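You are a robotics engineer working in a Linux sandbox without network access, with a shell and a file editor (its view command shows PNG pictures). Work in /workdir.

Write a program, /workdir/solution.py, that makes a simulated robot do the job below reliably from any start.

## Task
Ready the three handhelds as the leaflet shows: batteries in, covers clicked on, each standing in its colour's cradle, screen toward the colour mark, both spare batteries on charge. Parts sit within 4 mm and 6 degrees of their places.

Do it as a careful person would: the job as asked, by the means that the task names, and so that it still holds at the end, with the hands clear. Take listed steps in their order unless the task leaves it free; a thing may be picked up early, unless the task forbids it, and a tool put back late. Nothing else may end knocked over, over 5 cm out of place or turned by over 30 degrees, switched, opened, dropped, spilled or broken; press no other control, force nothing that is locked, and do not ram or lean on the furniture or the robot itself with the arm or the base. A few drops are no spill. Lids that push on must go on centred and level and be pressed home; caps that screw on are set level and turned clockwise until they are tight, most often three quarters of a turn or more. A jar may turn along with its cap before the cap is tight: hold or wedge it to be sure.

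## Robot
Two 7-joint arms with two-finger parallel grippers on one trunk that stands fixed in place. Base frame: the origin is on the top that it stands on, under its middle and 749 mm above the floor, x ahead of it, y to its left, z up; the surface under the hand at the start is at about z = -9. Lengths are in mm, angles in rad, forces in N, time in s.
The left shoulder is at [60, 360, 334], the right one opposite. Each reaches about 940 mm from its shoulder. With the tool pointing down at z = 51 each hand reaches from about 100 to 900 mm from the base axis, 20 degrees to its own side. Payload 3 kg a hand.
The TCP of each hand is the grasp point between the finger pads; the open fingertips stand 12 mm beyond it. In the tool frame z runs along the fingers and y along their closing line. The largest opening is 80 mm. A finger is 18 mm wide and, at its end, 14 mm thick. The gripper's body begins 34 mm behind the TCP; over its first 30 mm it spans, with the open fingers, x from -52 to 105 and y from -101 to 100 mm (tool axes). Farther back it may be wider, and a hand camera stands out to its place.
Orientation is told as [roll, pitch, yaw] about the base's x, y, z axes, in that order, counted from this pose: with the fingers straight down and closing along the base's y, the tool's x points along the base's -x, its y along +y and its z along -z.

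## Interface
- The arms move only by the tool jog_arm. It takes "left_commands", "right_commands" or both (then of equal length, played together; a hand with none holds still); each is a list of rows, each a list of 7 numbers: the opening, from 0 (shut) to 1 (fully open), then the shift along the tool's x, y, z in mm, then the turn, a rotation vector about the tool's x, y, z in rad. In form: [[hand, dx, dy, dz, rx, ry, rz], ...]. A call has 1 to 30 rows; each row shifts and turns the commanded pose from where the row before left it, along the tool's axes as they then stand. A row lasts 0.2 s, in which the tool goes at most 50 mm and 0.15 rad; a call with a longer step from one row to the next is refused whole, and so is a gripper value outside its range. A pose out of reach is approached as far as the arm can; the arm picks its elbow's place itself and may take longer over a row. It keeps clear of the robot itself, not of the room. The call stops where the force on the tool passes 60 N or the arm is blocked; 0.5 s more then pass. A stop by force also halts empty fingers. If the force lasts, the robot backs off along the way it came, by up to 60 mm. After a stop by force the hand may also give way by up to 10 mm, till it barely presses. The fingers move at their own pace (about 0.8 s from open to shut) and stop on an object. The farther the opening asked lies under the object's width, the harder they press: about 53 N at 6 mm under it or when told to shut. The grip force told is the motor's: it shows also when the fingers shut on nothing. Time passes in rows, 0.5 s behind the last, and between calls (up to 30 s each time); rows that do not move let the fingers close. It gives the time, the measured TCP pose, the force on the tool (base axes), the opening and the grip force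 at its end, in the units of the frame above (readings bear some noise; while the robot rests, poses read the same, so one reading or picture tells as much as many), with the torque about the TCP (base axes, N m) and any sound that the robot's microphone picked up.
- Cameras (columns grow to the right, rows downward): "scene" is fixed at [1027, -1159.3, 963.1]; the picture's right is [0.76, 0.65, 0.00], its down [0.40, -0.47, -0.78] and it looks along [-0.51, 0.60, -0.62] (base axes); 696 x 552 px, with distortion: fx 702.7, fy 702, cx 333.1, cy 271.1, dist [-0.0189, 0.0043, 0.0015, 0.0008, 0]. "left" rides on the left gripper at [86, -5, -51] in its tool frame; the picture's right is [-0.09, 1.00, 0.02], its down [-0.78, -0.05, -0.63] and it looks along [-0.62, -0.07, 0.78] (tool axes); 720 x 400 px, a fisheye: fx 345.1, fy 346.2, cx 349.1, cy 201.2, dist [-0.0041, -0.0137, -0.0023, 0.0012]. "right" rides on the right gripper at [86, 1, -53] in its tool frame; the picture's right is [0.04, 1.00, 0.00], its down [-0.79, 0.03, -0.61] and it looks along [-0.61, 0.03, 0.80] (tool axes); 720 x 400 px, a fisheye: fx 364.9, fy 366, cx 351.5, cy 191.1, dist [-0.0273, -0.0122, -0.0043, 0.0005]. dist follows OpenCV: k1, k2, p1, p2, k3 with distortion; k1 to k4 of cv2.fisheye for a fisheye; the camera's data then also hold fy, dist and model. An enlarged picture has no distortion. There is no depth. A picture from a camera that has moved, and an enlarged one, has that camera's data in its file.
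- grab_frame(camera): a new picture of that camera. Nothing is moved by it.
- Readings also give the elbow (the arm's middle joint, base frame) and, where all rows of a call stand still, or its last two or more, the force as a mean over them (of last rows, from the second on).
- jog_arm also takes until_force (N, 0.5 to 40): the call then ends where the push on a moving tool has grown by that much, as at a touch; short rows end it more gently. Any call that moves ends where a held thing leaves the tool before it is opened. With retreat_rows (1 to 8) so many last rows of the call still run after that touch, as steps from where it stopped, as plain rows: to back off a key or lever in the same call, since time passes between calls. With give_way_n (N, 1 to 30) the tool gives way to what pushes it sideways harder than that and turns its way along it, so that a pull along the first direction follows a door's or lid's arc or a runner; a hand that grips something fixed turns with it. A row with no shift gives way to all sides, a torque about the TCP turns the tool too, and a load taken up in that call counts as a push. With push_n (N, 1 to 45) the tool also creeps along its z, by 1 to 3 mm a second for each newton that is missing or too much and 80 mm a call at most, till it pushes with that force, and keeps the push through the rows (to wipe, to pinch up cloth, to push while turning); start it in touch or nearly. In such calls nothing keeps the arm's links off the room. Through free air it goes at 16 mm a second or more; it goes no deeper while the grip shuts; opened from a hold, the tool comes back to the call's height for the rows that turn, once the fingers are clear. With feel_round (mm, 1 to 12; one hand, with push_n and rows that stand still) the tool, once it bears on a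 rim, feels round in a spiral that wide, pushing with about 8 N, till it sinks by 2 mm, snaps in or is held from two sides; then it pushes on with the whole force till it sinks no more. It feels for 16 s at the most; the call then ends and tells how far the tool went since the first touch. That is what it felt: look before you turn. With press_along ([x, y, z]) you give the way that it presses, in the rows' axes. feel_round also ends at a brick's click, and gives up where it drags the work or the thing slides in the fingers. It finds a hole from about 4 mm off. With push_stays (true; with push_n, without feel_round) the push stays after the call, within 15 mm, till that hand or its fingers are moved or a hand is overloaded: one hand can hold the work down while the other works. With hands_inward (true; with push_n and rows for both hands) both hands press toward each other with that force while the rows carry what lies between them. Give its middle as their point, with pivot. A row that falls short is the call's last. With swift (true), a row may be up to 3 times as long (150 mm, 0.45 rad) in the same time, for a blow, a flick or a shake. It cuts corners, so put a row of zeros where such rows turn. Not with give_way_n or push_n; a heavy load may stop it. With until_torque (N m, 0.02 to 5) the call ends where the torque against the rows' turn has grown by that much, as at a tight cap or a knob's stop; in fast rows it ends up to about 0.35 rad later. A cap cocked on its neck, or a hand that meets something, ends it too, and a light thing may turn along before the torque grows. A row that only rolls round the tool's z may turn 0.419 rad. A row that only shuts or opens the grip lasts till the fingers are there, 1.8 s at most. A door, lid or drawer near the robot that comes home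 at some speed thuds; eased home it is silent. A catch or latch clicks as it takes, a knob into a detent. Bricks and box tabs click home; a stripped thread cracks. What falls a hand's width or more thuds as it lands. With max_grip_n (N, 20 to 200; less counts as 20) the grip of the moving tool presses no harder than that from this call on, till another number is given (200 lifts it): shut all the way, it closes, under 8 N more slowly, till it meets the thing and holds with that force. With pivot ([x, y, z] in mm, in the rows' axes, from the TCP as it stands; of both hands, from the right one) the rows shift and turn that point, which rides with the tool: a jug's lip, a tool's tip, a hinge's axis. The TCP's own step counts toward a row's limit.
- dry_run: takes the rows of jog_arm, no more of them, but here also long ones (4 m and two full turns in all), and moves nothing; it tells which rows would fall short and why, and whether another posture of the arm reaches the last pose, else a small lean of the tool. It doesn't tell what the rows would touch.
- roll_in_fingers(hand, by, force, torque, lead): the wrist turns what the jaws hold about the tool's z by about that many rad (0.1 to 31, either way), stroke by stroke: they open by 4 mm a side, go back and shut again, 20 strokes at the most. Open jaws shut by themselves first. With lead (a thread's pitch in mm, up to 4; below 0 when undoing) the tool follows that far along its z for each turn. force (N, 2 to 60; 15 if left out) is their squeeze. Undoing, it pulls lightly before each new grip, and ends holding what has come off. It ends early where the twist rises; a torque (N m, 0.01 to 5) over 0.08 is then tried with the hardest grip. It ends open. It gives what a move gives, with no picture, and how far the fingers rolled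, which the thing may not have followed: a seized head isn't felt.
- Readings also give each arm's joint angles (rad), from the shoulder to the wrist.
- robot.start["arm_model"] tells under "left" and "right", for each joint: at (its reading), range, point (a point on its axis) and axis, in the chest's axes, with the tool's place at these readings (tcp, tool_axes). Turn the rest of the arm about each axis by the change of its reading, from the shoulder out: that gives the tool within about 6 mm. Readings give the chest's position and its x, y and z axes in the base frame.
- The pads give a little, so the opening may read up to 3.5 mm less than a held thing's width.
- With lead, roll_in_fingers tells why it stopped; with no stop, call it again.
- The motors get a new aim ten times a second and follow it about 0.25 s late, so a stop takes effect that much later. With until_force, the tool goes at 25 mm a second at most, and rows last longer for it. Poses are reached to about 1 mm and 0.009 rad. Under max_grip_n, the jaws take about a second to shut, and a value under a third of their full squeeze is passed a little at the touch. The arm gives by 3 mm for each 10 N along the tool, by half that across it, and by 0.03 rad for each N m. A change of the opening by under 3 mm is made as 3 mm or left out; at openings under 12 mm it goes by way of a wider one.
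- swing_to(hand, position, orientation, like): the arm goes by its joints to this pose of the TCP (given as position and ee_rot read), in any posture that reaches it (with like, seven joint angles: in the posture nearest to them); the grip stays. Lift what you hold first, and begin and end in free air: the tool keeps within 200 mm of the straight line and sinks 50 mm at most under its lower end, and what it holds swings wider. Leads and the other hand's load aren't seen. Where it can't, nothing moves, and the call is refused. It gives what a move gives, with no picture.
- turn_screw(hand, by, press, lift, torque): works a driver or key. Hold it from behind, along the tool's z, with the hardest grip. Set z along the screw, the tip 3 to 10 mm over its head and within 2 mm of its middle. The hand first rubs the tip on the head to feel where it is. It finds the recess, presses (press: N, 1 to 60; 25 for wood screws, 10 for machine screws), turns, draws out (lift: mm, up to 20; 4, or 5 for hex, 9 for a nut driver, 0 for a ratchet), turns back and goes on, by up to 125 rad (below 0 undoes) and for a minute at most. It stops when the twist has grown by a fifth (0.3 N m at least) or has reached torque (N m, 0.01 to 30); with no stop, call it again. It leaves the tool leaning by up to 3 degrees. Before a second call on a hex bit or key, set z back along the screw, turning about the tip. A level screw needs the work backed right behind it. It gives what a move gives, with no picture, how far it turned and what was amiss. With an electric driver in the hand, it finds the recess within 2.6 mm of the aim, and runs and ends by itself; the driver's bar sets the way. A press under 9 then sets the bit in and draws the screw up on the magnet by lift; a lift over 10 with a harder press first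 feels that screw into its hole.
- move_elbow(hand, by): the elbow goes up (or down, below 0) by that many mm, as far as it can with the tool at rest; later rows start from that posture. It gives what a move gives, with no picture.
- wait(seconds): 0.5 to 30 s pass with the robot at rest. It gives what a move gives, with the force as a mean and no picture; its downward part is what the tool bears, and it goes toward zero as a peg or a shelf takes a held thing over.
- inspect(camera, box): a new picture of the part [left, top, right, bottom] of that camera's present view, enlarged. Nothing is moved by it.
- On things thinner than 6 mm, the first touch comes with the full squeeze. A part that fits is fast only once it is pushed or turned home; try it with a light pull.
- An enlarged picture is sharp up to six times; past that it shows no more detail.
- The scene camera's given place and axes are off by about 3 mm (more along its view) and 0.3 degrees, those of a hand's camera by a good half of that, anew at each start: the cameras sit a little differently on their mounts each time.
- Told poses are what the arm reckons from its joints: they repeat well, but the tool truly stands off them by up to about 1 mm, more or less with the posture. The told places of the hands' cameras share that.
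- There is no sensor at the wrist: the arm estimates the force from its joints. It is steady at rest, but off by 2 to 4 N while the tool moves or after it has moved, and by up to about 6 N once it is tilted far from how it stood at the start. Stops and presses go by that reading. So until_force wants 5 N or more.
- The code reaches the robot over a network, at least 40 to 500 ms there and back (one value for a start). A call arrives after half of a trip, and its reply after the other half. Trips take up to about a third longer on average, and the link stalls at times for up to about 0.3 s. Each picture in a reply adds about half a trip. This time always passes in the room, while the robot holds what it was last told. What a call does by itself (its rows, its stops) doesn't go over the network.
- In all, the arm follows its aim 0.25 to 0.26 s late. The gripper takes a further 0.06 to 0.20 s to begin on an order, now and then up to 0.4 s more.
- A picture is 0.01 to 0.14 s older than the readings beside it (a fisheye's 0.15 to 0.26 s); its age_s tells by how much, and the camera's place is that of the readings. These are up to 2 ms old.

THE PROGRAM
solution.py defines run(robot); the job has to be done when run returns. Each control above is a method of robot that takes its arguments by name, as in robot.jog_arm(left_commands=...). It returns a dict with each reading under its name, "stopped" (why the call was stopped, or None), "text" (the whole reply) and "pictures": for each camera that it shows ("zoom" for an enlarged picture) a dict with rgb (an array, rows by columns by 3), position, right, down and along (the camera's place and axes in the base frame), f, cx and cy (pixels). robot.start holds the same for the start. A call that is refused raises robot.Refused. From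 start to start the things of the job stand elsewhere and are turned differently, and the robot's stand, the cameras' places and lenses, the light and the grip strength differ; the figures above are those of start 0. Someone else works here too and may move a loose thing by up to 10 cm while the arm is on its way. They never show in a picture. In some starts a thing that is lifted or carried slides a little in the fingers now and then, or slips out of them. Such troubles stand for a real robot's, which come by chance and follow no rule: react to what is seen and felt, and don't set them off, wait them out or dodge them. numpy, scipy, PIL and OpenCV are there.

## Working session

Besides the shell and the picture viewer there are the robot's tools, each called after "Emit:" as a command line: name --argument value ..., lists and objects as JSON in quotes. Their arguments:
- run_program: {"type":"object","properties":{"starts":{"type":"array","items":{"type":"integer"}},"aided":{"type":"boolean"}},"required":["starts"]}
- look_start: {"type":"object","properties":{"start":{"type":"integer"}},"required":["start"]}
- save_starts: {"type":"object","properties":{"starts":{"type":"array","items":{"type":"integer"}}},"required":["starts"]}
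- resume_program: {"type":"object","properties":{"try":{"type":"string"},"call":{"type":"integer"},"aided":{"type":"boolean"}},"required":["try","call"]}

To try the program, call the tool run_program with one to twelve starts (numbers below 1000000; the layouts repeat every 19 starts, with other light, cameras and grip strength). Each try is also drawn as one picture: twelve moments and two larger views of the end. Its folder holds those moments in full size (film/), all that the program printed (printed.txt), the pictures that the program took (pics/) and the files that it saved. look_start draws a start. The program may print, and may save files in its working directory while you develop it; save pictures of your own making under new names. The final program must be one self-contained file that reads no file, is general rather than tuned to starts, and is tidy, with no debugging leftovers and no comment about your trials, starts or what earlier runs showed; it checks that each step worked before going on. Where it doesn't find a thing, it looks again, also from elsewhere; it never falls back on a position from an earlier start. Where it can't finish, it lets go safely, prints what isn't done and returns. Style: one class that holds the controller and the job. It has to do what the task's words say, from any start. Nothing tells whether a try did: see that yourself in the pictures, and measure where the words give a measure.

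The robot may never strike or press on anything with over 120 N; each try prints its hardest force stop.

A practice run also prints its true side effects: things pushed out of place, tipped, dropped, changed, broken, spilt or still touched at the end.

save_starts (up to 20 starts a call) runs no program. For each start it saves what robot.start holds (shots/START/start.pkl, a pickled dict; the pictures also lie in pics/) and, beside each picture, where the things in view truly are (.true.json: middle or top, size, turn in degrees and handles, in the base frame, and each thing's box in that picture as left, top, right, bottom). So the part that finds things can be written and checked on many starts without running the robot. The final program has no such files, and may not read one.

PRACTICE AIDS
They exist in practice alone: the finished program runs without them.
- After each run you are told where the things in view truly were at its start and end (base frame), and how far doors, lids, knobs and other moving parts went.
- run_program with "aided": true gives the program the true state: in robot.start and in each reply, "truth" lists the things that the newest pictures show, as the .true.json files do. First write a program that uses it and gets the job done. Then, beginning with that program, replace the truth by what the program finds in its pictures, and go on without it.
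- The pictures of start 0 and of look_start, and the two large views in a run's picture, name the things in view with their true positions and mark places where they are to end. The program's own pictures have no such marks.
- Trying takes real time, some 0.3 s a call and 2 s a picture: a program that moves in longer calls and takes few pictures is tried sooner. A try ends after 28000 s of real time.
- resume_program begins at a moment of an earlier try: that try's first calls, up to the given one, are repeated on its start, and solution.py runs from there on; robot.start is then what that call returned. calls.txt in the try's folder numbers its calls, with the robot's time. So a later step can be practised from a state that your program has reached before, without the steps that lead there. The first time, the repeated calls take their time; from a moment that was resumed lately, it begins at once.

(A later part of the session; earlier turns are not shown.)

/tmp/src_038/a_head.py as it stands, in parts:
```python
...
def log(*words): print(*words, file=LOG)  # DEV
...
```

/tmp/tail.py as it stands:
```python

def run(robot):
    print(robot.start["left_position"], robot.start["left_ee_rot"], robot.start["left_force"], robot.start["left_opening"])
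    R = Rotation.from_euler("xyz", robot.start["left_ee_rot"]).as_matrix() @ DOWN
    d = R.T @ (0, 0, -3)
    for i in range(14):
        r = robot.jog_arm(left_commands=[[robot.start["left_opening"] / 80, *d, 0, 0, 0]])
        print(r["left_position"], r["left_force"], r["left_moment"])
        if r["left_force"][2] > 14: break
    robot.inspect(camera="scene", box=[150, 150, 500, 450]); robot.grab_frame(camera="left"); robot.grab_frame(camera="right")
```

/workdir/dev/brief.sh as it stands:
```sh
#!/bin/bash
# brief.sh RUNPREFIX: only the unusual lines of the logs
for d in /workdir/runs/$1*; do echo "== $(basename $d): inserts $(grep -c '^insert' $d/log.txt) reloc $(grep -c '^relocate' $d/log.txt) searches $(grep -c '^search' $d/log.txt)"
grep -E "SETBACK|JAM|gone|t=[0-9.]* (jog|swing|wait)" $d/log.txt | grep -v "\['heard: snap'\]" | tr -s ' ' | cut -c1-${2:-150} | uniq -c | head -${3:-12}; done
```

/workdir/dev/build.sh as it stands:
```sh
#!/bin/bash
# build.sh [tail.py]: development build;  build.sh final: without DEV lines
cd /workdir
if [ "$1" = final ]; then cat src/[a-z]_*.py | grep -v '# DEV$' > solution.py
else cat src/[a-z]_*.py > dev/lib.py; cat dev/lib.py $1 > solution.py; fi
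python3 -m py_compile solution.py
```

```bash
cd /workdir && grep -n -E "^ *[0-9]+.* (38[6-9]|39[0-6])\.[0-9]" runs/038_start151/calls.txt | cut -c1-260 | head -20; head -3 runs/038_start151/calls.txt | cut -c1-200; sed -n 1,140p src/f_arm.py
```

```text
222:222 386.6 s jog_arm
223:223 388.2 s jog_arm
224:224 389.4 s jog_arm
225:225 391.3 s jog_arm
226:226 393.1 s jog_arm
227:227 394.2 s jog_arm
228:228 395.3 s jog_arm
1 1.5 s jog_arm
2 3.8 s jog_arm
3 12.0 s swing_to

class Setback(Exception):
    """A step didn't work; it may be tried again after a fresh look."""


class HandheldJob:
    """The controller of both arms, and the job that they do."""

    def __init__(self, robot):
        self.robot = robot
        self.reading = dict(robot.start)
        self.lenses = robot.start["pictures"]
        self.limits = {hand: np.add(robot.start["arm_model"][hand]["range"], (0.07, -0.07)) for hand in SIDE}
        self.aim = {hand: self.tool(hand) for hand in SIDE}
        self.opening = {hand: FULL_OPENING for hand in SIDE}
        self.mount = {hand: inverse(self.tool(hand)) @ camera_pose(self.lenses[hand]) for hand in SIDE}
        self.mount_error = {camera: np.eye(4) for camera in self.lenses}
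        self.table = -5.0  # its height, until the dock has been measured
        self.dock = new_thing("dock")
        self.parts, self.steps, self.docked = [], [], []
        self.walls, self.leaflet = [], []
        self.parking = {hand: FOLDED[1] for hand in SIDE}
        self.shunned = {hand: [] for hand in SIDE}  # tool poses that an arm has failed to reach
        self.self_gap = SELF_GAP
        self.snapped = False
        self.random = np.random.default_rng(0)

    # ------------------------------------------------------------ moving the arms

    def call(self, control, **arguments):
        """Uses a control of the robot, and keeps the readings and whether something snapped."""
        try:
            reply = getattr(self.robot, control)(**arguments)
        except self.robot.Refused as refusal:
            raise Setback(f"the robot refused {control}: {refusal}") from refusal
        self.reading.update(reply)
        self.snapped |= any(sound in str(reply.get("heard")) for sound in ("snap", "click"))
        extra = [l for l in reply["text"].splitlines() if l.split(":")[0] not in self.robot.start and "joints allow" not in l and "mean force" not in l and "stops so far" not in l and "as much as was asked" not in l]; extra and control not in ("inspect", "grab_frame") and log(f"    t={reply['clock']}", control, extra)  # DEV
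        return reply

    def tool(self, hand):
        """The measured pose of a hand's tool; self.aim holds the commanded one."""
        rotation = Rotation.from_euler("xyz", self.reading[hand + "_ee_rot"]).as_matrix() @ DOWN
        return frame(self.reading[hand + "_position"], rotation)

    def joints(self, hand):
        return np.array(self.reading[hand + "_joint angles"])

    def force(self, hand):
        return np.array(self.reading[hand + "_force"])

    def held(self, *hands):
        return next((part for part in self.parts if part.hand in hands), None)

    def loose_parts(self):
        return [part for part in self.parts if part.found and not part.done and not part.hand]

    def fallen_parts(self):
        """The loose parts that lie aslant, on top of something, or on a narrow face."""
        return [part for part in self.loose_parts()
                if not part.host and not (part.resting and abs(part.pose[2, 2]) > 0.9)]

    def glide(self, hand, *targets, step=25.0, rest=0, **options):
        """Moves the commanded pose along straight lines. Returns why it was stopped, or None."""
        rows, poses = [], [self.aim[hand]]
        for target in targets:
            begin = poses[-1]
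            distance, angle = gap(begin, target)
            count = int(max(1, np.ceil(distance / step), np.ceil(angle / 0.12)))
            twist = rotvec(begin[:3, :3].T @ target[:3, :3])
            for share in np.arange(1, count + 1) / count:
                poses.append(frame(begin[:3, 3] + share * (target[:3, 3] - begin[:3, 3]),
                                   begin[:3, :3] @ spin(share * twist)))
        poses += [poses[-1]] * rest
        for before, after in zip(poses, poses[1:]):
            change = inverse(before) @ after
            rows.append([self.opening[hand] / FULL_OPENING, *change[:3, 3].tolist(), *rotvec(change[:3, :3]).tolist()])
        for first in range(0, len(rows), 30):
            reply = self.call("jog_arm", **{hand + "_commands": rows[first:first + 30]}, **options)
            path = poses[first:first + 31]
            self.aim[hand] = path[-1]
            if reply["stopped"]:
                reset = "now the measured one" in reply["text"]
                self.aim[hand] = self.tool(hand) if reset else self.point_reached(hand, path)
                return reply["stopped"]
            if "out of reach" in reply["text"] and np.dot(gap(path[-1], self.tool(hand)), (1, 100)) > 4:
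                self.aim[hand] = self.tool(hand)
                self.shunned[hand].append(poses[-1])
                raise Setback(f"the {hand} arm falls short")
        return None

    def point_reached(self, hand, poses):
        """The commanded pose after a stop: the point of the path that is nearest to the tool."""
        here, nearest = self.tool(hand)[:3, 3], []
        for before, after in zip(poses, poses[1:]):
            way = after[:3, 3] - before[:3, 3]
            share = np.clip((here - before[:3, 3]) @ way / (way @ way + 1e-9), 0, 1)
            nearest.append(frame(before[:3, 3] + share * way, (after if share > 0.5 else before)[:3, :3]))
        return min(nearest, key=lambda pose: np.linalg.norm(pose[:3, 3] - here))

    def grip(self, hand, opening, **options):
        """Drives the fingers to an opening, and returns the one that they reach."""
        self.opening[hand] = float(np.clip(opening, 0, FULL_OPENING))
        self.glide(hand, self.aim[hand], **options)
        return self.reading[hand + "_opening"]

    def swing(self, hand, goal):
        """Takes the arm to a posture on a way that is clear of the room and of the robot."""
        way = self.find_way(hand, goal)
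        try:
            if not way:
                raise Setback(f"the {hand} arm finds no clear way")
            for leg in zip(way, way[1:]):
                self.swing_leg(hand, *leg)
        except Setback:
            if not way or not self.reading["stopped"]:
                self.shunned[hand].append(tool_pose(hand, goal))
            raise

    def swing_leg(self, hand, begin, end):
        """Goes straight in the joints; in halves if the tool would stray or the robot refuses, at last by jogging."""
        rotations, places = link_frames(hand, np.linspace(begin, end, 13))[-1]
        straying = np.linalg.norm(places - np.linspace(places[0], places[-1], 13), axis=1).max()
        reply = None
        if straying < 150 and places[:, 2].min() > min(places[0, 2], places[-1, 2]) - 35:
            orientation = Rotation.from_matrix(rotations[-1] @ DOWN @ turn(1, 1e-5)).as_euler("xyz")  # no gimbal lock
            with suppress(Setback):
                reply = self.call("swing_to", hand=hand, position=places[-1].tolist(), orientation=orientation.tolist(),
                                  like=end.tolist())
            reply or log("   refused", hand, np.round([begin, end], 2).tolist())  # DEV
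        if reply:
            stopped = reply["stopped"] or gap(tool_pose(hand, end), self.tool(hand))[0] > 8
            self.aim[hand] = self.tool(hand) if stopped else tool_pose(hand, end)
        elif np.abs(end - begin).max() > 0.4:
            self.swing_leg(hand, begin, (begin + end) / 2)
            self.swing_leg(hand, (begin + end) / 2, end)
            return
        else:
            stopped = self.glide(hand, *map(frame, places[4::4], rotations[4::4]))
        if np.abs(self.joints(hand) - end).max() > 0.3: log("   posture off", np.round(end, 2), np.round(self.joints(hand), 2))  # DEV
```

```bash
cd /workdir && sed -n 205,232p runs/038_start151/calls.txt | tr '\n' ';'; cat > solution.py <<'E'
import numpy as np
from scipy.spatial.transform import Rotation
def run(robot):
    r = robot.start
    R = Rotation.from_euler("xyz", r["left_ee_rot"]).as_matrix() @ np.diag([-1, 1, -1])
    def show(tag, r): print(tag, r["clock"], r["left_position"], r["left_force"], r["left_moment"], r["left_opening"], r["stopped"], r.get("heard"))
    print(r["left_ee_rot"], r["left_joint angles"])
    show("start", r)
    d = R.T @ (0, 0, -1.25)
    r = robot.jog_arm(left_commands=[[0, *d.tolist(), 0, 0, 0]] * 4 + [[0] * 7]); show("step", r)
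    for i in range(6):
        r = robot.jog_arm(left_commands=[[0, *d.tolist(), 0, 0, 0]] * 1 + [[0] * 7]); show("more", r)
        if r["stopped"]: break
E
```

```text
205 360.0 s jog_arm;206 362.0 s jog_arm;207 364.5 s jog_arm;208 366.1 s swing_to;209 367.8 s wait;210 368.2 s inspect;211 369.8 s jog_arm;212 371.6 s jog_arm;213 372.7 s jog_arm;214 375.2 s jog_arm;215 376.7 s jog_arm;216 377.9 s jog_arm;217 379.0 s jog_arm;218 380.1 s jog_arm;219 381.4 s jog_arm;220 383.8 s jog_arm;221 385.3 s jog_arm;222 386.6 s jog_arm;223 388.2 s jog_arm;224 389.4 s jog_arm;225 391.3 s jog_arm;226 393.1 s jog_arm;227 394.2 s jog_arm;228 395.3 s jog_arm;229 397.0 s jog_arm;230 399.0 s jog_arm;231 399.4 s inspect;232 402.9 s swing_to;
```

Emit:
resume_program --try "038_start151" --call 225

```text
start 151: the program ran to its end; ended at 401 s after 7 calls; force stops 0; side effects: pack is still touched; picture: runs/039_start151/film.png
truly, at the start (base frame, mm): red handheld middle [244.0, 321.0, 11.0], turned 142.0 degrees; battery middle [152.0, 646.0, 3.0], turned 88.0 degrees; yellow handheld middle [256.0, 85.0, 11.0], turned 114.0 degrees; battery middle [97.0, 47.0, 3.0], turned 107.0 degrees; blue handheld middle [283.0, 210.0, 11.0], turned -77.0 degrees; battery middle [231.0, -189.0, 3.0], turned 138.0 degrees; battery middle [107.0, 244.0, 3.0], turned 167.0 degrees; battery middle [301.0, -98.0, 3.0], turned -151.0 degrees; battery cover middle [386.0, -198.0, 4.0], turned -76.0 degrees; battery cover middle [244.0, 520.0, 4.0], turned -62.0 degrees; battery cover middle [88.0, -195.0, 4.0], turned 145.0 degrees; leaflet middle [586.0, 239.0, 120.0], turned -92.0 degrees
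truly, at the end (base frame, mm): red handheld middle [334.0, 645.0, 11.0], turned 60.0 degrees; battery middle [344.0, 640.0, 15.0], turned 60.0 degrees; yellow handheld middle [257.0, 86.0, 11.0], turned 114.0 degrees; battery middle [97.0, 47.0, 3.0], turned 107.0 degrees; blue handheld middle [284.0, 210.0, 11.0], turned -77.0 degrees; battery middle [273.0, 208.0, 15.0], turned -77.0 degrees; battery middle [107.0, 244.0, 3.0], turned 167.0 degrees; battery middle [268.0, 91.0, 15.0], turned 114.0 degrees; battery cover middle [386.0, -198.0, 4.0], turned -76.0 degrees; battery cover middle [244.0, 520.0, 4.0], turned -62.0 degrees; battery cover middle [88.0, -195.0, 4.0], turned 145.0 degrees
[-0.001, -0.003, -0.522] [0.394, 0.618, -0.93, 2.571, 1.264, 0.513, -2.178]
start 391.8 [345.5, 637.2, 33.0] [-1.8, -0.3, 2.0] [-0.24, -0.18, 0.18] 0.0 stopped in row 10 (left hand): the force on the tool changed by as much as was asked; the commanded pose now lies on the row's line, as far along as the tool got None
step 393.6 [345.7, 637.3, 32.8] [-1.4, -1.2, 16.6] [-0.3, -0.15, 0.2] 0.0 None None
more 394.9 [345.7, 637.3, 32.8] [-1.9, -1.8, 19.9] [-0.32, -0.12, 0.19] 0.0 None None
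more 396.1 [345.7, 637.3, 32.8] [-2.3, -2.6, 23.4] [-0.31, -0.13, 0.21] 0.0 None None
more 397.4 [345.7, 637.3, 32.8] [-2.7, -3.3, 26.6] [-0.32, -0.13, 0.2] 0.0 None None
more 398.7 [345.7, 637.3, 32.8] [-3.2, -4.3, 33.0] [-0.34, -0.11, 0.19] 0.0 None None
more 400.0 [345.7, 637.4, 32.8] [-3.7, -4.9, 36.2] [-0.36, -0.11, 0.2] 0.0 None None
more 401.3 [345.8, 637.4, 32.8] [-4.0, -5.4, 39.6] [-0.36, -0.1, 0.18] 0.0 None None
```

```bash
cd /workdir; dev/build.sh; wc -l solution.py
```

```text
1943 solution.py
```

Emit:
run_program --starts '[155,156,157,158,159,160,161,162,163,164,165,119]'

```text
start 155: the program ran to its end; ended at 831 s after 535 calls; force stops 0; side effects: none; picture: runs/040_start155/film.png
truly, at the start (base frame, mm): battery middle [302.0, -241.0, 2.0], turned 115.0 degrees; yellow handheld middle [200.0, -140.0, 10.0], turned 91.0 degrees; battery middle [237.0, -357.0, 2.0], turned 173.0 degrees; blue handheld middle [293.0, 32.0, 10.0], turned -87.0 degrees; battery middle [341.0, -98.0, 2.0], turned -24.0 degrees; battery middle [296.0, 224.0, 2.0], turned 1.0 degrees; battery middle [411.0, -466.0, 2.0], turned 66.0 degrees; battery cover middle [415.0, 354.0, 3.0], turned 77.0 degrees; battery cover middle [200.0, 133.0, 3.0], turned 38.0 degrees; battery cover middle [399.0, -323.0, 3.0], turned 85.0 degrees; leaflet middle [655.0, 72.0, 139.0], turned -93.0 degrees
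truly, at the end (base frame, mm): red handheld middle [422.0, 117.0, 87.0], turned 92.0 degrees; yellow handheld middle [427.0, 26.0, 87.0], turned 93.0 degrees; battery middle [431.0, -142.0, 37.0], turned -88.0 degrees; blue handheld middle [431.0, -65.0, 87.0], turned 93.0 degrees; battery middle [433.0, -203.0, 37.0], turned -88.0 degrees; battery cover middle [429.0, 117.0, 75.0], turned -88.0 degrees; battery cover middle [438.0, -65.0, 75.0], turned -87.0 degrees; battery cover middle [434.0, 26.0, 75.0], turned 93.0 degrees

start 156: the program ran to its end; ended at 839 s after 478 calls; force stops 0; side effects: none; picture: runs/040_start156/film.png
truly, at the start (base frame, mm): red handheld middle [255.0, 194.0, 3.0], turned 74.0 degrees; battery middle [293.0, -124.0, -4.0], turned 178.0 degrees; yellow handheld middle [160.0, 57.0, 3.0], turned 85.0 degrees; battery middle [297.0, 74.0, -4.0], turned 173.0 degrees; blue handheld middle [265.0, 283.0, 3.0], turned -107.0 degrees; battery middle [250.0, -212.0, -4.0], turned -61.0 degrees; battery middle [506.0, -120.0, -4.0], turned 66.0 degrees; battery middle [87.0, -103.0, -4.0], turned 8.0 degrees; battery cover middle [354.0, 426.0, -3.0], turned 17.0 degrees; battery cover middle [208.0, 487.0, -3.0], turned -96.0 degrees; battery cover middle [249.0, 662.0, -3.0], turned -101.0 degrees; leaflet middle [597.0, 116.0, 113.0], turned -79.0 degrees
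truly, at the end (base frame, mm): red handheld middle [401.0, 313.0, 74.0], turned 92.0 degrees; yellow handheld middle [403.0, 229.0, 74.0], turned 92.0 degrees; blue handheld middle [404.0, 145.0, 74.0], turned 92.0 degrees; battery middle [405.0, 75.0, 27.0], turned -88.0 degrees; battery middle [406.0, 19.0, 27.0], turned -88.0 degrees; battery cover middle [407.0, 313.0, 63.0], turned 92.0 degrees; battery cover middle [411.0, 146.0, 63.0], turned 92.0 degrees

start 157: the program ran to its end; ended at 788 s after 504 calls; force stops 0; side effects: none; picture: runs/040_start157/film.png
truly, at the start (base frame, mm): red handheld middle [128.0, 23.0, 8.0], turned -12.0 degrees; battery middle [262.0, -308.0, 0.0], turned 77.0 degrees; yellow handheld middle [265.0, 8.0, 8.0], turned 130.0 degrees; battery middle [456.0, -416.0, 0.0], turned 154.0 degrees; blue handheld middle [296.0, -176.0, 8.0], turned -100.0 degrees; battery middle [294.0, 207.0, 0.0], turned -27.0 degrees; battery middle [511.0, -286.0, 0.0], turned -47.0 degrees; battery middle [313.0, -472.0, 0.0], turned 78.0 degrees; battery cover middle [357.0, -402.0, 1.0], turned -14.0 degrees; battery cover middle [298.0, 315.0, 1.0], turned 37.0 degrees; battery cover middle [420.0, 293.0, 1.0], turned -57.0 degrees; leaflet middle [644.0, 99.0, 137.0], turned -93.0 degrees
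truly, at the end (base frame, mm): red handheld middle [445.0, 113.0, 81.0], turned 88.0 degrees; battery middle [433.0, -136.0, 33.0], turned -92.0 degrees; yellow handheld middle [442.0, 25.0, 81.0], turned 88.0 degrees; blue handheld middle [438.0, -63.0, 81.0], turned 88.0 degrees; battery middle [431.0, -194.0, 33.0], turned -92.0 degrees; battery cover middle [445.0, -63.0, 70.0], turned 88.0 degrees

start 158: the program ran to its end; ended at 823 s after 491 calls; force stops 0; side effects: none; picture: runs/040_start158/film.png
truly, at the start (base frame, mm): red handheld middle [372.0, -338.0, 11.0], turned 24.0 degrees; battery middle [234.0, -125.0, 4.0], turned -31.0 degrees; yellow handheld middle [241.0, 200.0, 11.0], turned -94.0 degrees; battery middle [82.0, -125.0, 4.0], turned -66.0 degrees; blue handheld middle [263.0, 60.0, 11.0], turned -95.0 degrees; battery middle [320.0, -96.0, 4.0], turned -140.0 degrees; battery middle [312.0, -18.0, 4.0], turned -101.0 degrees; battery cover middle [85.0, 172.0, 5.0], turned 134.0 degrees; battery cover middle [237.0, 299.0, 5.0], turned 153.0 degrees; battery cover middle [308.0, -452.0, 5.0], turned 32.0 degrees; leaflet middle [659.0, 34.0, 139.0], turned -77.0 degrees
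truly, at the end (base frame, mm): red handheld middle [401.0, 220.0, 82.0], turned 94.0 degrees; battery middle [405.0, 220.0, 71.0], turned 94.0 degrees; yellow handheld middle [407.0, 136.0, 82.0], turned 95.0 degrees; battery middle [420.0, -76.0, 36.0], turned 94.0 degrees; blue handheld middle [413.0, 51.0, 82.0], turned 94.0 degrees; battery middle [415.0, -19.0, 36.0], turned 94.0 degrees; battery cover middle [408.0, 221.0, 72.0], turned -86.0 degrees; battery cover middle [420.0, 52.0, 72.0], turned -86.0 degrees

start 159: the program ran to its end; ended at 924 s after 497 calls; force stops 0; side effects: none; picture: runs/040_start159/film.png
truly, at the start (base frame, mm): red handheld middle [194.0, 233.0, 12.0], turned -88.0 degrees; battery middle [256.0, 37.0, 4.0], turned -176.0 degrees; yellow handheld middle [257.0, 486.0, 12.0], turned -73.0 degrees; battery middle [393.0, 593.0, 4.0], turned 39.0 degrees; blue handheld middle [255.0, 359.0, 12.0], turned -91.0 degrees; battery middle [123.0, 121.0, 4.0], turned 66.0 degrees; battery middle [208.0, 693.0, 4.0], turned -85.0 degrees; battery middle [121.0, 533.0, 4.0], turned -33.0 degrees; battery cover middle [304.0, -142.0, 4.0], turned 49.0 degrees; battery cover middle [517.0, 49.0, 4.0], turned -9.0 degrees; battery cover middle [153.0, -54.0, 4.0], turned 158.0 degrees
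truly, at the end (base frame, mm): red handheld middle [407.0, 466.0, 89.0], turned 89.0 degrees; yellow handheld middle [406.0, 374.0, 89.0], turned 89.0 degrees; blue handheld middle [404.0, 281.0, 89.0], turned 89.0 degrees; battery middle [398.0, 204.0, 39.0], turned 89.0 degrees; battery middle [397.0, 142.0, 39.0], turned 89.0 degrees; battery cover middle [414.0, 466.0, 78.0], turned -91.0 degrees; battery cover middle [411.0, 281.0, 78.0], turned -91.0 degrees; battery cover middle [413.0, 374.0, 78.0], turned -91.0 degrees

start 160: the program ran to its end; ended at 968 s after 490 calls; force stops 0; side effects: none; picture: runs/040_start160/film.png
truly, at the start (base frame, mm): red handheld middle [367.0, -291.0, 5.0], turned 122.0 degrees; battery middle [84.0, 37.0, -3.0], turned -56.0 degrees; yellow handheld middle [311.0, -184.0, 5.0], turned -28.0 degrees; battery middle [397.0, -515.0, -3.0], turned -176.0 degrees; blue handheld middle [57.0, -181.0, 5.0], turned -39.0 degrees; battery middle [559.0, -598.0, -3.0], turned 17.0 degrees; battery middle [359.0, -414.0, -3.0], turned -79.0 degrees; battery middle [193.0, 76.0, -3.0], turned 0.0 degrees; battery cover middle [505.0, -494.0, -2.0], turned 131.0 degrees; battery cover middle [174.0, -11.0, -2.0], turned 136.0 degrees; battery cover middle [760.0, -361.0, -2.0], turned -82.0 degrees; leaflet middle [588.0, 30.0, 116.0], turned -37.0 degrees
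truly, at the end (base frame, mm): red handheld middle [354.0, -25.0, 79.0], turned 129.0 degrees; battery middle [508.0, -222.0, 31.0], turned 129.0 degrees; yellow handheld middle [410.0, -93.0, 79.0], turned 129.0 degrees; blue handheld middle [464.0, -162.0, 79.0], turned 129.0 degrees; battery middle [545.0, -266.0, 31.0], turned -51.0 degrees; battery cover middle [469.0, -158.0, 68.0], turned -51.0 degrees; battery cover middle [359.0, -20.0, 68.0], turned -51.0 degrees

start 161: the program ran to its end; ended at 1000 s after 532 calls; force stops 0; side effects: none; picture: runs/040_start161/film.png
truly, at the start (base frame, mm): red handheld middle [232.0, 133.0, 13.0], turned 45.0 degrees; battery middle [302.0, -199.0, 6.0], turned -161.0 degrees; yellow handheld middle [231.0, 4.0, 13.0], turned -98.0 degrees; battery middle [443.0, -413.0, 6.0], turned -28.0 degrees; blue handheld middle [206.0, -103.0, 13.0], turned 94.0 degrees; battery middle [211.0, -186.0, 6.0], turned -16.0 degrees; battery middle [473.0, 286.0, 6.0], turned -51.0 degrees; battery middle [298.0, -298.0, 6.0], turned 47.0 degrees; battery cover middle [229.0, 324.0, 7.0], turned -33.0 degrees; battery cover middle [254.0, 411.0, 7.0], turned -19.0 degrees; battery cover middle [305.0, -411.0, 7.0], turned 160.0 degrees; leaflet middle [663.0, -32.0, 137.0], turned -93.0 degrees
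truly, at the end (base frame, mm): red handheld middle [421.0, 146.0, 86.0], turned 83.0 degrees; battery middle [389.0, -97.0, 38.0], turned 84.0 degrees; yellow handheld middle [411.0, 60.0, 86.0], turned 83.0 degrees; blue handheld middle [401.0, -26.0, 86.0], turned 83.0 degrees; battery middle [382.0, -154.0, 38.0], turned 83.0 degrees; battery cover middle [408.0, -27.0, 75.0], turned -97.0 degrees

start 162: the program ran to its end; ended at 828 s after 501 calls; force stops 0; side effects: none; picture: runs/040_start162/film.png
truly, at the start (base frame, mm): red handheld middle [290.0, -175.0, 5.0], turned 91.0 degrees; battery middle [309.0, -491.0, -2.0], turned 1.0 degrees; yellow handheld middle [284.0, -370.0, 5.0], turned 82.0 degrees; battery middle [380.0, -687.0, -2.0], turned -18.0 degrees; blue handheld middle [203.0, -269.0, 5.0], turned 100.0 degrees; battery middle [270.0, 47.0, -2.0], turned -139.0 degrees; battery middle [208.0, -458.0, -2.0], turned 99.0 degrees; battery cover middle [419.0, -630.0, -1.0], turned 64.0 degrees; battery cover middle [439.0, 11.0, -1.0], turned 140.0 degrees; battery cover middle [184.0, -565.0, -1.0], turned 132.0 degrees; leaflet middle [658.0, -320.0, 130.0], turned -100.0 degrees
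truly, at the end (base frame, mm): red handheld middle [416.0, -124.0, 77.0], turned 89.0 degrees; yellow handheld middle [415.0, -210.0, 77.0], turned 89.0 degrees; blue handheld middle [412.0, -295.0, 77.0], turned 89.0 degrees; battery middle [407.0, -367.0, 30.0], turned 89.0 degrees; battery middle [406.0, -424.0, 30.0], turned 89.0 degrees; battery cover middle [422.0, -124.0, 67.0], turned 89.0 degrees; battery cover middle [419.0, -295.0, 67.0], turned 89.0 degrees; battery cover middle [422.0, -210.0, 67.0], turned 89.0 degrees

start 163: the program ran to its end; ended at 820 s after 484 calls; force stops 1, the hardest at 60 N; side effects: none; picture: runs/040_start163/film.png
truly, at the start (base frame, mm): red handheld middle [394.0, 584.0, 14.0], turned 171.0 degrees; yellow handheld middle [246.0, 307.0, 14.0], turned 172.0 degrees; battery middle [318.0, -124.0, 6.0], turned -86.0 degrees; blue handheld middle [179.0, 66.0, 14.0], turned 173.0 degrees; battery middle [338.0, 402.0, 6.0], turned -161.0 degrees; battery middle [300.0, 94.0, 6.0], turned -81.0 degrees; battery middle [532.0, -27.0, 6.0], turned 79.0 degrees; battery cover middle [358.0, -215.0, 7.0], turned -138.0 degrees; battery cover middle [246.0, 440.0, 7.0], turned -86.0 degrees; battery cover middle [348.0, -12.0, 7.0], turned 58.0 degrees; leaflet middle [650.0, 310.0, 135.0], turned -106.0 degrees
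truly, at the end (base frame, mm): red handheld middle [450.0, 398.0, 95.0], turned 87.0 degrees; battery middle [435.0, 125.0, 42.0], turned -93.0 degrees; yellow handheld middle [446.0, 302.0, 95.0], turned 87.0 degrees; blue handheld middle [441.0, 205.0, 95.0], turned 87.0 degrees; battery middle [432.0, 61.0, 42.0], turned -93.0 degrees; battery cover middle [453.0, 302.0, 83.0], turned 87.0 degrees; battery cover middle [458.0, 398.0, 83.0], turned -93.0 degrees; battery cover middle [449.0, 205.0, 83.0], turned -93.0 degrees

start 164: the program ran to its end; ended at 900 s after 508 calls; force stops 0; side effects: none; picture: runs/040_start164/film.png
truly, at the start (base frame, mm): red handheld middle [207.0, 226.0, 10.0], turned 131.0 degrees; battery middle [452.0, -204.0, 2.0], turned 73.0 degrees; yellow handheld middle [294.0, -124.0, 10.0], turned -74.0 degrees; battery middle [84.0, -223.0, 2.0], turned 0.0 degrees; blue handheld middle [305.0, 9.0, 10.0], turned -96.0 degrees; battery middle [231.0, -227.0, 2.0], turned 144.0 degrees; battery middle [378.0, 523.0, 2.0], turned 71.0 degrees; battery middle [320.0, 317.0, 2.0], turned 103.0 degrees; battery cover middle [543.0, -291.0, 3.0], turned 19.0 degrees; battery cover middle [170.0, 476.0, 3.0], turned 168.0 degrees; battery cover middle [330.0, -290.0, 3.0], turned -61.0 degrees; leaflet middle [682.0, -2.0, 121.0], turned -85.0 degrees
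truly, at the end (base frame, mm): red handheld middle [417.0, 229.0, 86.0], turned 97.0 degrees; yellow handheld middle [428.0, 139.0, 86.0], turned 97.0 degrees; battery middle [446.0, -27.0, 36.0], turned -83.0 degrees; blue handheld middle [439.0, 49.0, 86.0], turned 97.0 degrees; battery middle [453.0, -87.0, 36.0], turned 97.0 degrees; battery middle [421.0, 230.0, 74.0], turned 97.0 degrees; battery cover middle [446.0, 50.0, 75.0], turned -83.0 degrees; battery cover middle [424.0, 229.0, 75.0], turned 97.0 degrees; battery cover middle [435.0, 140.0, 75.0], turned -83.0 degrees

start 165: the program ran to its end; ended at 874 s after 500 calls; force stops 0; side effects: none; picture: runs/040_start165/film.png
truly, at the start (base frame, mm): red handheld middle [291.0, -164.0, 14.0], turned -105.0 degrees; battery middle [465.0, -377.0, 5.0], turned -135.0 degrees; yellow handheld middle [267.0, 14.0, 14.0], turned 71.0 degrees; battery middle [319.0, -340.0, 5.0], turned -65.0 degrees; blue handheld middle [168.0, 206.0, 14.0], turned 135.0 degrees; battery middle [210.0, -278.0, 5.0], turned -13.0 degrees; battery middle [113.0, -231.0, 5.0], turned 105.0 degrees; battery middle [412.0, -297.0, 5.0], turned -121.0 degrees; battery cover middle [300.0, 252.0, 6.0], turned 174.0 degrees; battery cover middle [257.0, 386.0, 6.0], turned -155.0 degrees; battery cover middle [365.0, 426.0, 6.0], turned -156.0 degrees; leaflet middle [616.0, -102.0, 128.0], turned -96.0 degrees
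truly, at the end (base frame, mm): red handheld middle [455.0, 172.0, 95.0], turned 85.0 degrees; yellow handheld middle [448.0, 75.0, 95.0], turned 85.0 degrees; blue handheld middle [441.0, -22.0, 95.0], turned 86.0 degrees; battery middle [426.0, -168.0, 42.0], turned -94.0 degrees; battery middle [431.0, -102.0, 42.0], turned -96.0 degrees; battery cover middle [448.0, -22.0, 83.0], turned -94.0 degrees; battery cover middle [456.0, 74.0, 83.0], turned 85.0 degrees; battery cover middle [463.0, 172.0, 83.0], turned 85.0 degrees

start 119: the program ran to its end; ended at 796 s after 485 calls; force stops 0; side effects: none; picture: runs/040_start119/film.png
truly, at the start (base frame, mm): red handheld middle [128.0, 23.0, 8.0], turned -12.0 degrees; battery middle [262.0, -308.0, 0.0], turned 77.0 degrees; yellow handheld middle [265.0, 8.0, 8.0], turned 130.0 degrees; battery middle [456.0, -416.0, 0.0], turned 154.0 degrees; blue handheld middle [296.0, -176.0, 8.0], turned -100.0 degrees; battery middle [294.0, 207.0, 0.0], turned -27.0 degrees; battery middle [511.0, -286.0, 0.0], turned -47.0 degrees; battery middle [313.0, -472.0, 0.0], turned 78.0 degrees; battery cover middle [357.0, -402.0, 1.0], turned -14.0 degrees; battery cover middle [298.0, 315.0, 1.0], turned 37.0 degrees; battery cover middle [420.0, 293.0, 1.0], turned -57.0 degrees; leaflet middle [644.0, 99.0, 137.0], turned -93.0 degrees
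truly, at the end (base frame, mm): red handheld middle [443.0, 112.0, 81.0], turned 88.0 degrees; battery middle [433.0, -135.0, 33.0], turned -92.0 degrees; yellow handheld middle [442.0, 25.0, 81.0], turned 88.0 degrees; blue handheld middle [437.0, -62.0, 81.0], turned 88.0 degrees; battery middle [430.0, -194.0, 33.0], turned -92.0 degrees; battery cover middle [444.0, -62.0, 70.0], turned 88.0 degrees
```

```bash
cd /workdir; dev/brief.sh 040 130 14; grep -n -B8 -A6 "passed its limit" runs/040_start163/log.txt | cut -c1-150
```

```text
== 040_start119: inserts 11 reloc 4 searches 4
      1 SETBACK the fingers missed the battery
== 040_start155: inserts 12 reloc 4 searches 14
      1 SETBACK the fingers missed the cover
      1 SETBACK the yellow handheld isn't home
== 040_start156: inserts 11 reloc 5 searches 6
== 040_start157: inserts 11 reloc 4 searches 5
      1 SETBACK the fingers missed the battery
== 040_start158: inserts 11 reloc 5 searches 6
== 040_start159: inserts 11 reloc 4 searches 25
== 040_start160: inserts 12 reloc 3 searches 5
      1  t=508.3 jog_arm ['stopped in row 11 (right hand): the held thing left the tool; the commanded pose is now the measured one']
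      1 SETBACK the blue handheld isn't in the fingers
      1  t=842.8 swing_to ['stopped (right hand): the held thing left the tool; the commanded pose is now the measured one']
      1 SETBACK the right arm was stopped on its way
== 040_start161: inserts 11 reloc 6 searches 9
      1  t=524.2 jog_arm ['stopped in row 7 (right hand): the held thing left the tool; the commanded pose is now the measured one']
      1 SETBACK the red handheld isn't in the fingers
      1  t=729.3 jog_arm ['stopped in row 9 (right hand): the held thing left the tool; the commanded pose is now the measured one']
      1 SETBACK the yellow handheld isn't in the fingers
== 040_start162: inserts 11 reloc 4 searches 3
      1 JAM
== 040_start163: inserts 11 reloc 3 searches 10
      1  t=296.9 jog_arm ['stopped in row 3 (left hand): the force on the tool passed its limit at 60 N (the readings are from after the s
      1 SETBACK no hand gets at the parts
== 040_start164: inserts 11 reloc 5 searches 8
      1 SETBACK the red handheld or a part near it has been moved
== 040_start165: inserts 11 reloc 5 searches 5
72-    grip 37.5 of 38.3 [-0.1   0.33  0.42] [-0.8 -0.2 -0.2]
73-insert battery t=269.2
74-  see battery d [-0.19 -0.49 -1.25] r [ 0. -0.  0.] sup 0.97 cov 0.68 [15]
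75-  see yellow handheld d [-2.53  0.18 -0.12] r [0. 0. 1.] sup 1.00 cov 0.57 [16]
76-    lower [0.47 0.15 0.03] [-1.  2.  2.]
77-    in [ 0.6  -0.68  0.67] [-0.5 -0.6  5.5]
78-    press [ 0.5 -1.   2.4] [-1.3  2.5 11.4] False
79-    lower [ 0.02 -0.26 -0.26] [0. 1. 2.]
80:    t=296.9 jog_arm ['stopped in row 3 (left hand): the force on the tool passed its limit at 60 N (the readings are from after the stop); the comm
81-    press [ 0.1 -1.1 -0. ] [-0.9 -1.9  0. ] False
82-    on top 0.4
83-  see yellow handheld d [ 0.04 -1.18  0.19] r [0. 0. 3.] sup 0.93 cov 0.97 [17]
84-  home [ 0.47 -1.82  1.48] tilt 13 sup 0.93 cov 1.00 [18]
85-choose cost 1.65 ("the yellow handheld's cover", 'left', array([ 357., -214.,    6.]))
86-pick cover left t=301.7
```

View /workdir/runs/040_start163/film.png

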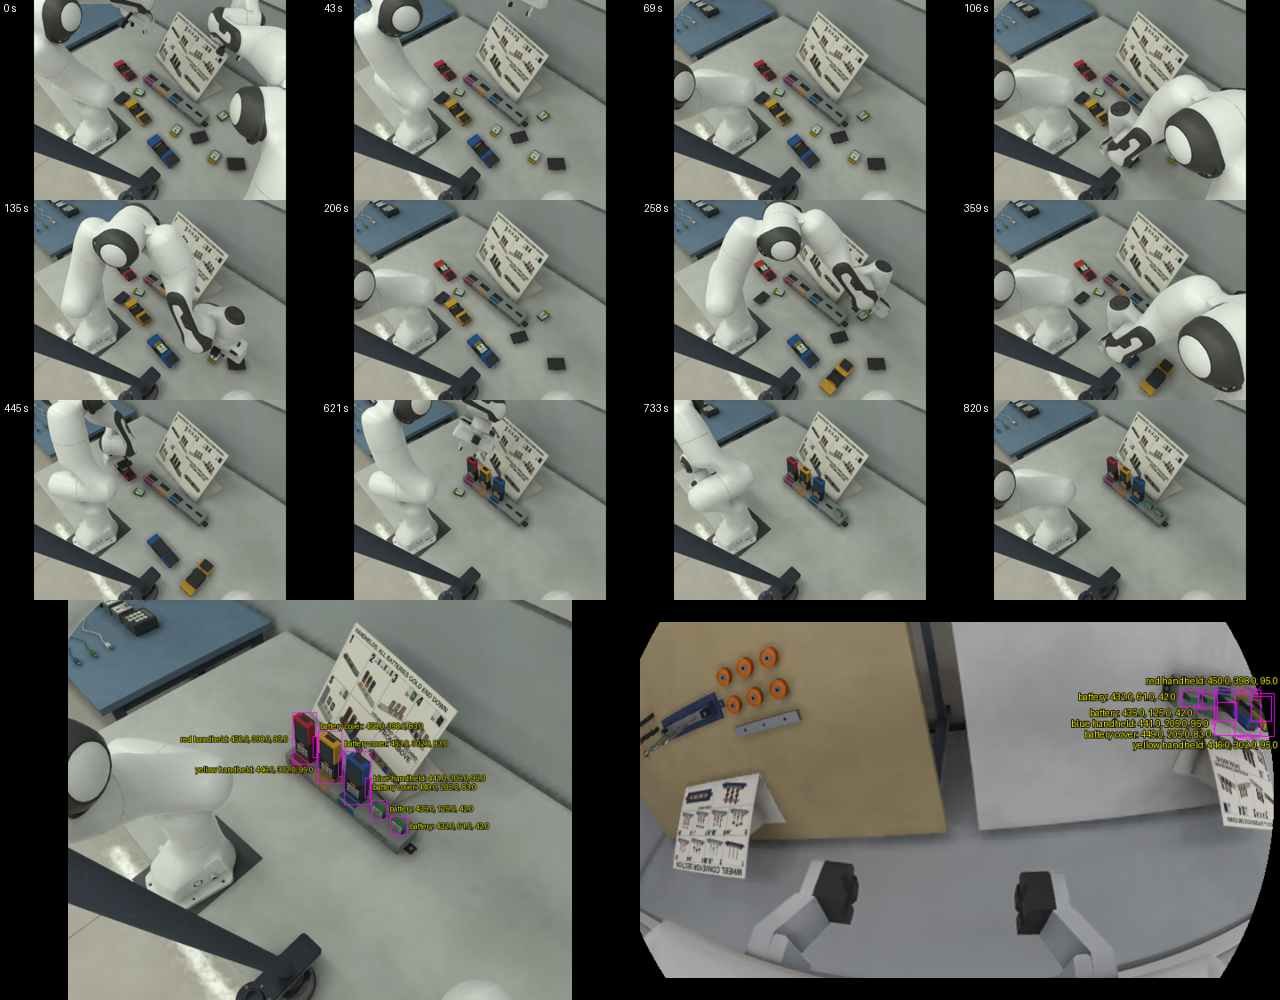

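```bash
cd /workdir && python3 - <<'E'
import glob,re
def vec(s): return [float(x) for x in re.findall(r'-?\d+\.?\d*(?:e[-+]?\d+)?',s)]
for kind in ('battery','cover'):
  print(kind)
  for d in sorted(glob.glob('runs/038_*')+glob.glob('runs/040_*')):
    L=open(d+'/log.txt').read().split('\ninsert ')[1:]
    out=[]
    for blk in L:
        if not blk.startswith(kind): continue
        blk=re.split(r'\n(?:choose|pick)',blk)[0]
        ins=re.findall(r'    in (\[.*?\])',blk); pr=re.findall(r'    press (\[.*?\]) (\[.*?\]) (\w+)',blk); top=re.findall(r'on top (\S+)',blk)
        if not ins or (kind=='battery' and not top): continue
        out.append(f"{vec(ins[-1])[2]:5.1f}"+(f" >{vec(pr[-1][0])[2]:5.1f} {vec(pr[-1][1])[2]:3.0f}N {pr[-1][2][0]} top {top[-1]:>4}" if top else ' '*24)+('!' if 'passed its limit' in blk else ' '))
    print(d[5:].ljust(13),' | '.join(out))
E
grep -n -B12 -A12 "isn't home" runs/040_start155/log.txt | cut -c1-150
```

```text
battery
038_start138    2.9 > -2.2  46N F top  1.3  |   3.1 > -3.0  43N F top -0.0  |   2.8 > -1.9  45N F top  0.9 
038_start143    5.1 > -3.9  42N F top  0.9  |   5.8 > -3.1  46N F top  0.6  |   5.0 > -4.4  43N F top  0.5 
038_start147    5.8 > -5.3  45N F top  0.3  |   5.2 > -3.7  44N F top  0.6  |   0.4 > -0.1  46N F top  0.6 
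038_start148    6.2 > -5.5  44N F top  0.0  |   6.1 > -5.4  47N F top  0.1  |   6.3 > -5.8  46N F top  0.8 
038_start149    2.3 > -0.2  43N F top  0.1  |   0.9 > -0.3  51N F top  0.2  |   5.3 > -0.1  43N F top  0.1 
038_start150    3.8 > -3.1  45N F top  0.6  |   3.9 > -3.4  43N F top  1.2  |   4.6 > -3.7  50N F top  1.6 
038_start151   -0.1 >  0.1  46N F top  0.1  |   0.4 > -0.2  44N F top -0.2  |   0.1 > -0.0   3N F top  0.3!
038_start152    9.7 > -4.2  47N F top  0.1  |   6.5 > -3.2  42N F top  0.4  |   3.3 > -2.2  46N F top  0.1 
038_start153    7.2 > -6.9  46N F top  0.3  |   6.9 > -6.1  46N F top  0.8  |   6.7 > -5.2  45N F top  0.4 
038_start154    6.1 > -6.0  47N F top -0.2  |   5.8 > -4.2  45N F top  0.3  |   6.2 > -6.2  50N F top -0.2 
038_start78     6.6 > -6.0  48N F top  0.4  |   5.7 > -5.0  44N F top  0.5  |   3.6 > -2.4  47N F top  1.1 
038_start97     2.8 > -0.2  43N F top -0.0  |   4.2 > -2.3  47N F top  0.2  |   3.0 > -1.0  47N F top  1.2 
040_start119    0.3 > -0.6  46N F top  0.5  |   0.5 > -0.2  45N F top  0.3  |   0.2 > -0.1  46N F top  0.5 
040_start155    6.7 > -6.1  45N F top -0.0  |   6.6 > -5.9  48N F top  0.3  |   6.3 > -5.7  47N F top  0.1 
040_start156    6.0 > -5.5  48N F top  0.6  |   5.2 > -3.9  46N F top  0.3  |   6.0 > -3.5  46N F top  0.2 
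040_start157    6.4 > -5.6  46N F top  0.3  |   6.4 > -5.5  46N F top  0.5  |   6.0 > -5.8  47N F top -0.1 
040_start158    0.2 >  0.1  45N F top  0.5  |   0.7 > -0.0  46N F top  0.3  |   0.8 > -0.0  46N F top  0.4 
040_start159    6.2 > -3.4  48N F top  0.3  |   1.5 > -0.3  46N F top  0.3  |   6.5 > -5.9  46N F top  0.2 
040_start160    6.5 > -5.1  47N F top  1.2  |   6.9 > -5.8  48N F top  0.4  |   6.4 > -5.6  49N F top  0.3 
040_start161    3.9 > -3.1  43N F top  0.6  |   2.4 > -0.2  44N F top  0.5  |   2.8 > -1.6  45N F top  0.2 
040_start162    6.1 > -5.0  45N F top  0.9  |   6.7 > -6.3  48N F top  0.5  |   5.9 > -5.6  45N F top  1.2 
040_start163    0.1 > -0.2  46N F top  0.6  |   0.3 > -0.1  42N F top  0.5  |   0.7 > -0.0   0N F top  0.4!
040_start164    2.9 > -2.6  44N F top  0.4  |   4.1 > -3.3  44N F top  0.1  |   3.2 > -2.4  45N F top  0.3 
040_start165    0.6 > -0.3  46N F top  0.5  |   0.2 > -0.2  49N F top  0.7  |   1.2 > -0.4  44N F top  0.2 
cover
038_start138    1.4 > -2.0  34N T top  0.8  |   0.8 > -1.8  43N T top  0.7  |   0.8 > -1.9  40N T top  0.5 
038_start143    1.6 > -1.5  24N T top  0.9  |   0.8 > -1.6  25N T top  0.3  |   1.0 > -1.2  19N T top  0.7 
038_start147    1.7 > -1.7  24N T top  1.2  |   1.4 > -1.6  26N T top  1.2  |   0.9 > -1.3  40N T top  0.8 
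038_start148    0.1                          |   1.4 > -1.4  24N T top  1.0  |   1.4 > -1.6  19N T top  0.9 
038_start149    0.9 > -1.8  36N T top -0.2  |   1.0 > -1.8  42N T top  0.1  |   0.6                         
038_start150    0.4 > -1.3  10N T top  0.2  |   0.9 > -1.5  27N T top  0.2  |   1.2 > -1.4  20N T top  1.1 
038_start151    1.4 > -1.4  18N T top  0.4  |   1.4 > -1.5  24N T top  0.6  |   0.2 > -1.5  29N T top -0.2 
038_start152    0.4                          |   1.8 > -1.4  21N T top  1.1  |   1.5 > -1.4  15N T top  1.1 
038_start153    0.3                          |   1.9 > -0.0  -1N T top  2.0  |   1.7                         
038_start154   -0.6                          |  -0.2                          |   0.3                         
038_start78    -0.0                          |   0.2                          |   1.0                         
038_start97     0.3 > -1.4  20N T top  0.5  |  -0.0                          |   0.7                         
040_start119    0.7 > -1.7  40N T top -0.2  |   1.5 > -1.8  33N T top  0.6  |   1.0 > -1.4  41N T top  0.3 
040_start155    0.8                          |   1.0                          |  -0.6                         
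040_start156   -0.1                          |   0.2                          |   1.3                         
040_start157    0.9 > -1.6  28N T top  0.7  |   0.9 > -1.7  22N T top  0.5  |   0.8 > -1.5  32N T top  0.2 
040_start158    1.2                          |   1.3 > -1.3  21N T top  0.7  |   0.1                         
040_start159    0.4                          |   1.5                          |  -0.1                         
040_start160    1.3 > -1.7  25N T top  1.1  |   1.0                          |   1.4 > -1.5  39N T top  0.8 
040_start161    0.5 > -1.7  20N T top  0.2  |   1.2 > -1.6  23N T top  1.0  |   0.6                         
040_start162    1.1 > -1.6  28N T top  0.0  |   0.9 > -1.6  31N T top  0.5  |   1.3 > -1.8  27N T top  0.5 
040_start163    1.6                          |   1.2 > -1.6  27N T top  0.5  |   1.8 > -1.6  21N T top  1.0 
040_start164    0.5 > -1.8  42N T top  0.4  |   1.0 > -1.2  20N T top  0.2  |   1.8 > -1.4  21N T top  1.4 
040_start165    1.4 > -0.0   2N T top  1.6  |  -0.1                          |   1.5 > -1.5  22N T top  0.6 
164-   refused right [[-0.11, -0.6, 1.18, 2.71, -2.1, -0.14, 1.07], [-0.16, -0.19, 1.19, 2.55, -1.63, 0.43, 0.2]]
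165-    nod 0.55 45
166-  see yellow handheld d [ 0.03 -0.37  0.04] r [-0. -0.  3.] sup 0.96 cov 0.69 [43]
167-  see dock d [0.65 1.92 1.81] r [0. 0. 0.] sup 0.98 cov 0.28 [44]
168-    lower [-0.25  0.06 -0.01] [ 0. -3. -4.]
169-    in [-0.84 -2.29 -1.07] [-0.4 -2.2  1.4]
170-    press [ 0.2 -0.6 -0.9] [-1.  -4.3  9.2] False
171-  home [-1.02 -2.57 -3.17] tilt 2 sup 0.75 cov 0.66 [45]
172-    lower [-0.03  0.47  0.95] [-2. -4.  1.]
173-    press [ 0.9  1.5 -0.4] [-0.2 -0.2 57.7] False
174-    on top -3.6
175-  home [-1.25 -2.59 -3.25] tilt 3 sup 0.76 cov 0.66 [46]
176:SETBACK the yellow handheld isn't home
177-choose cost 1.22 ('the yellow handheld in its cradle', 'right', array([425.,  26.,  87.]))
178-pick yellow handheld right t=529.7
179-  see yellow handheld d [0.26 0.29 0.33] r [-2. -0. -0.] sup 1.00 cov 0.71 [47]
180-    lower [ 0.41  0.22 -0.23] [-3.  3. -2.]
181-    grip 56.8 of 56.5 [ 0.5  -0.01  0.13] [0.7 0.5 2.6]
182-  see yellow handheld d [-0.39  0.01  0.24] r [ 0. -2.  1.] sup 0.96 cov 0.78 [48]
183-insert yellow handheld t=542.8
184-    nod 0.55 45
185-  see yellow handheld d [ 0.21 -0.2  -0.11] r [ 0.  2. -1.] sup 0.98 cov 0.77 [49]
186-  see dock d [-0.76 -0.51 -0.71] r [0. 0. 0.] sup 0.92 cov 0.28 [50]
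187-    lower [ 0.6  -0.13 -0.27] [-0.  4.  3.]
188-    in [ 0.18 -1.53 -2.15] [-1.1 -0.9  2.7]
```

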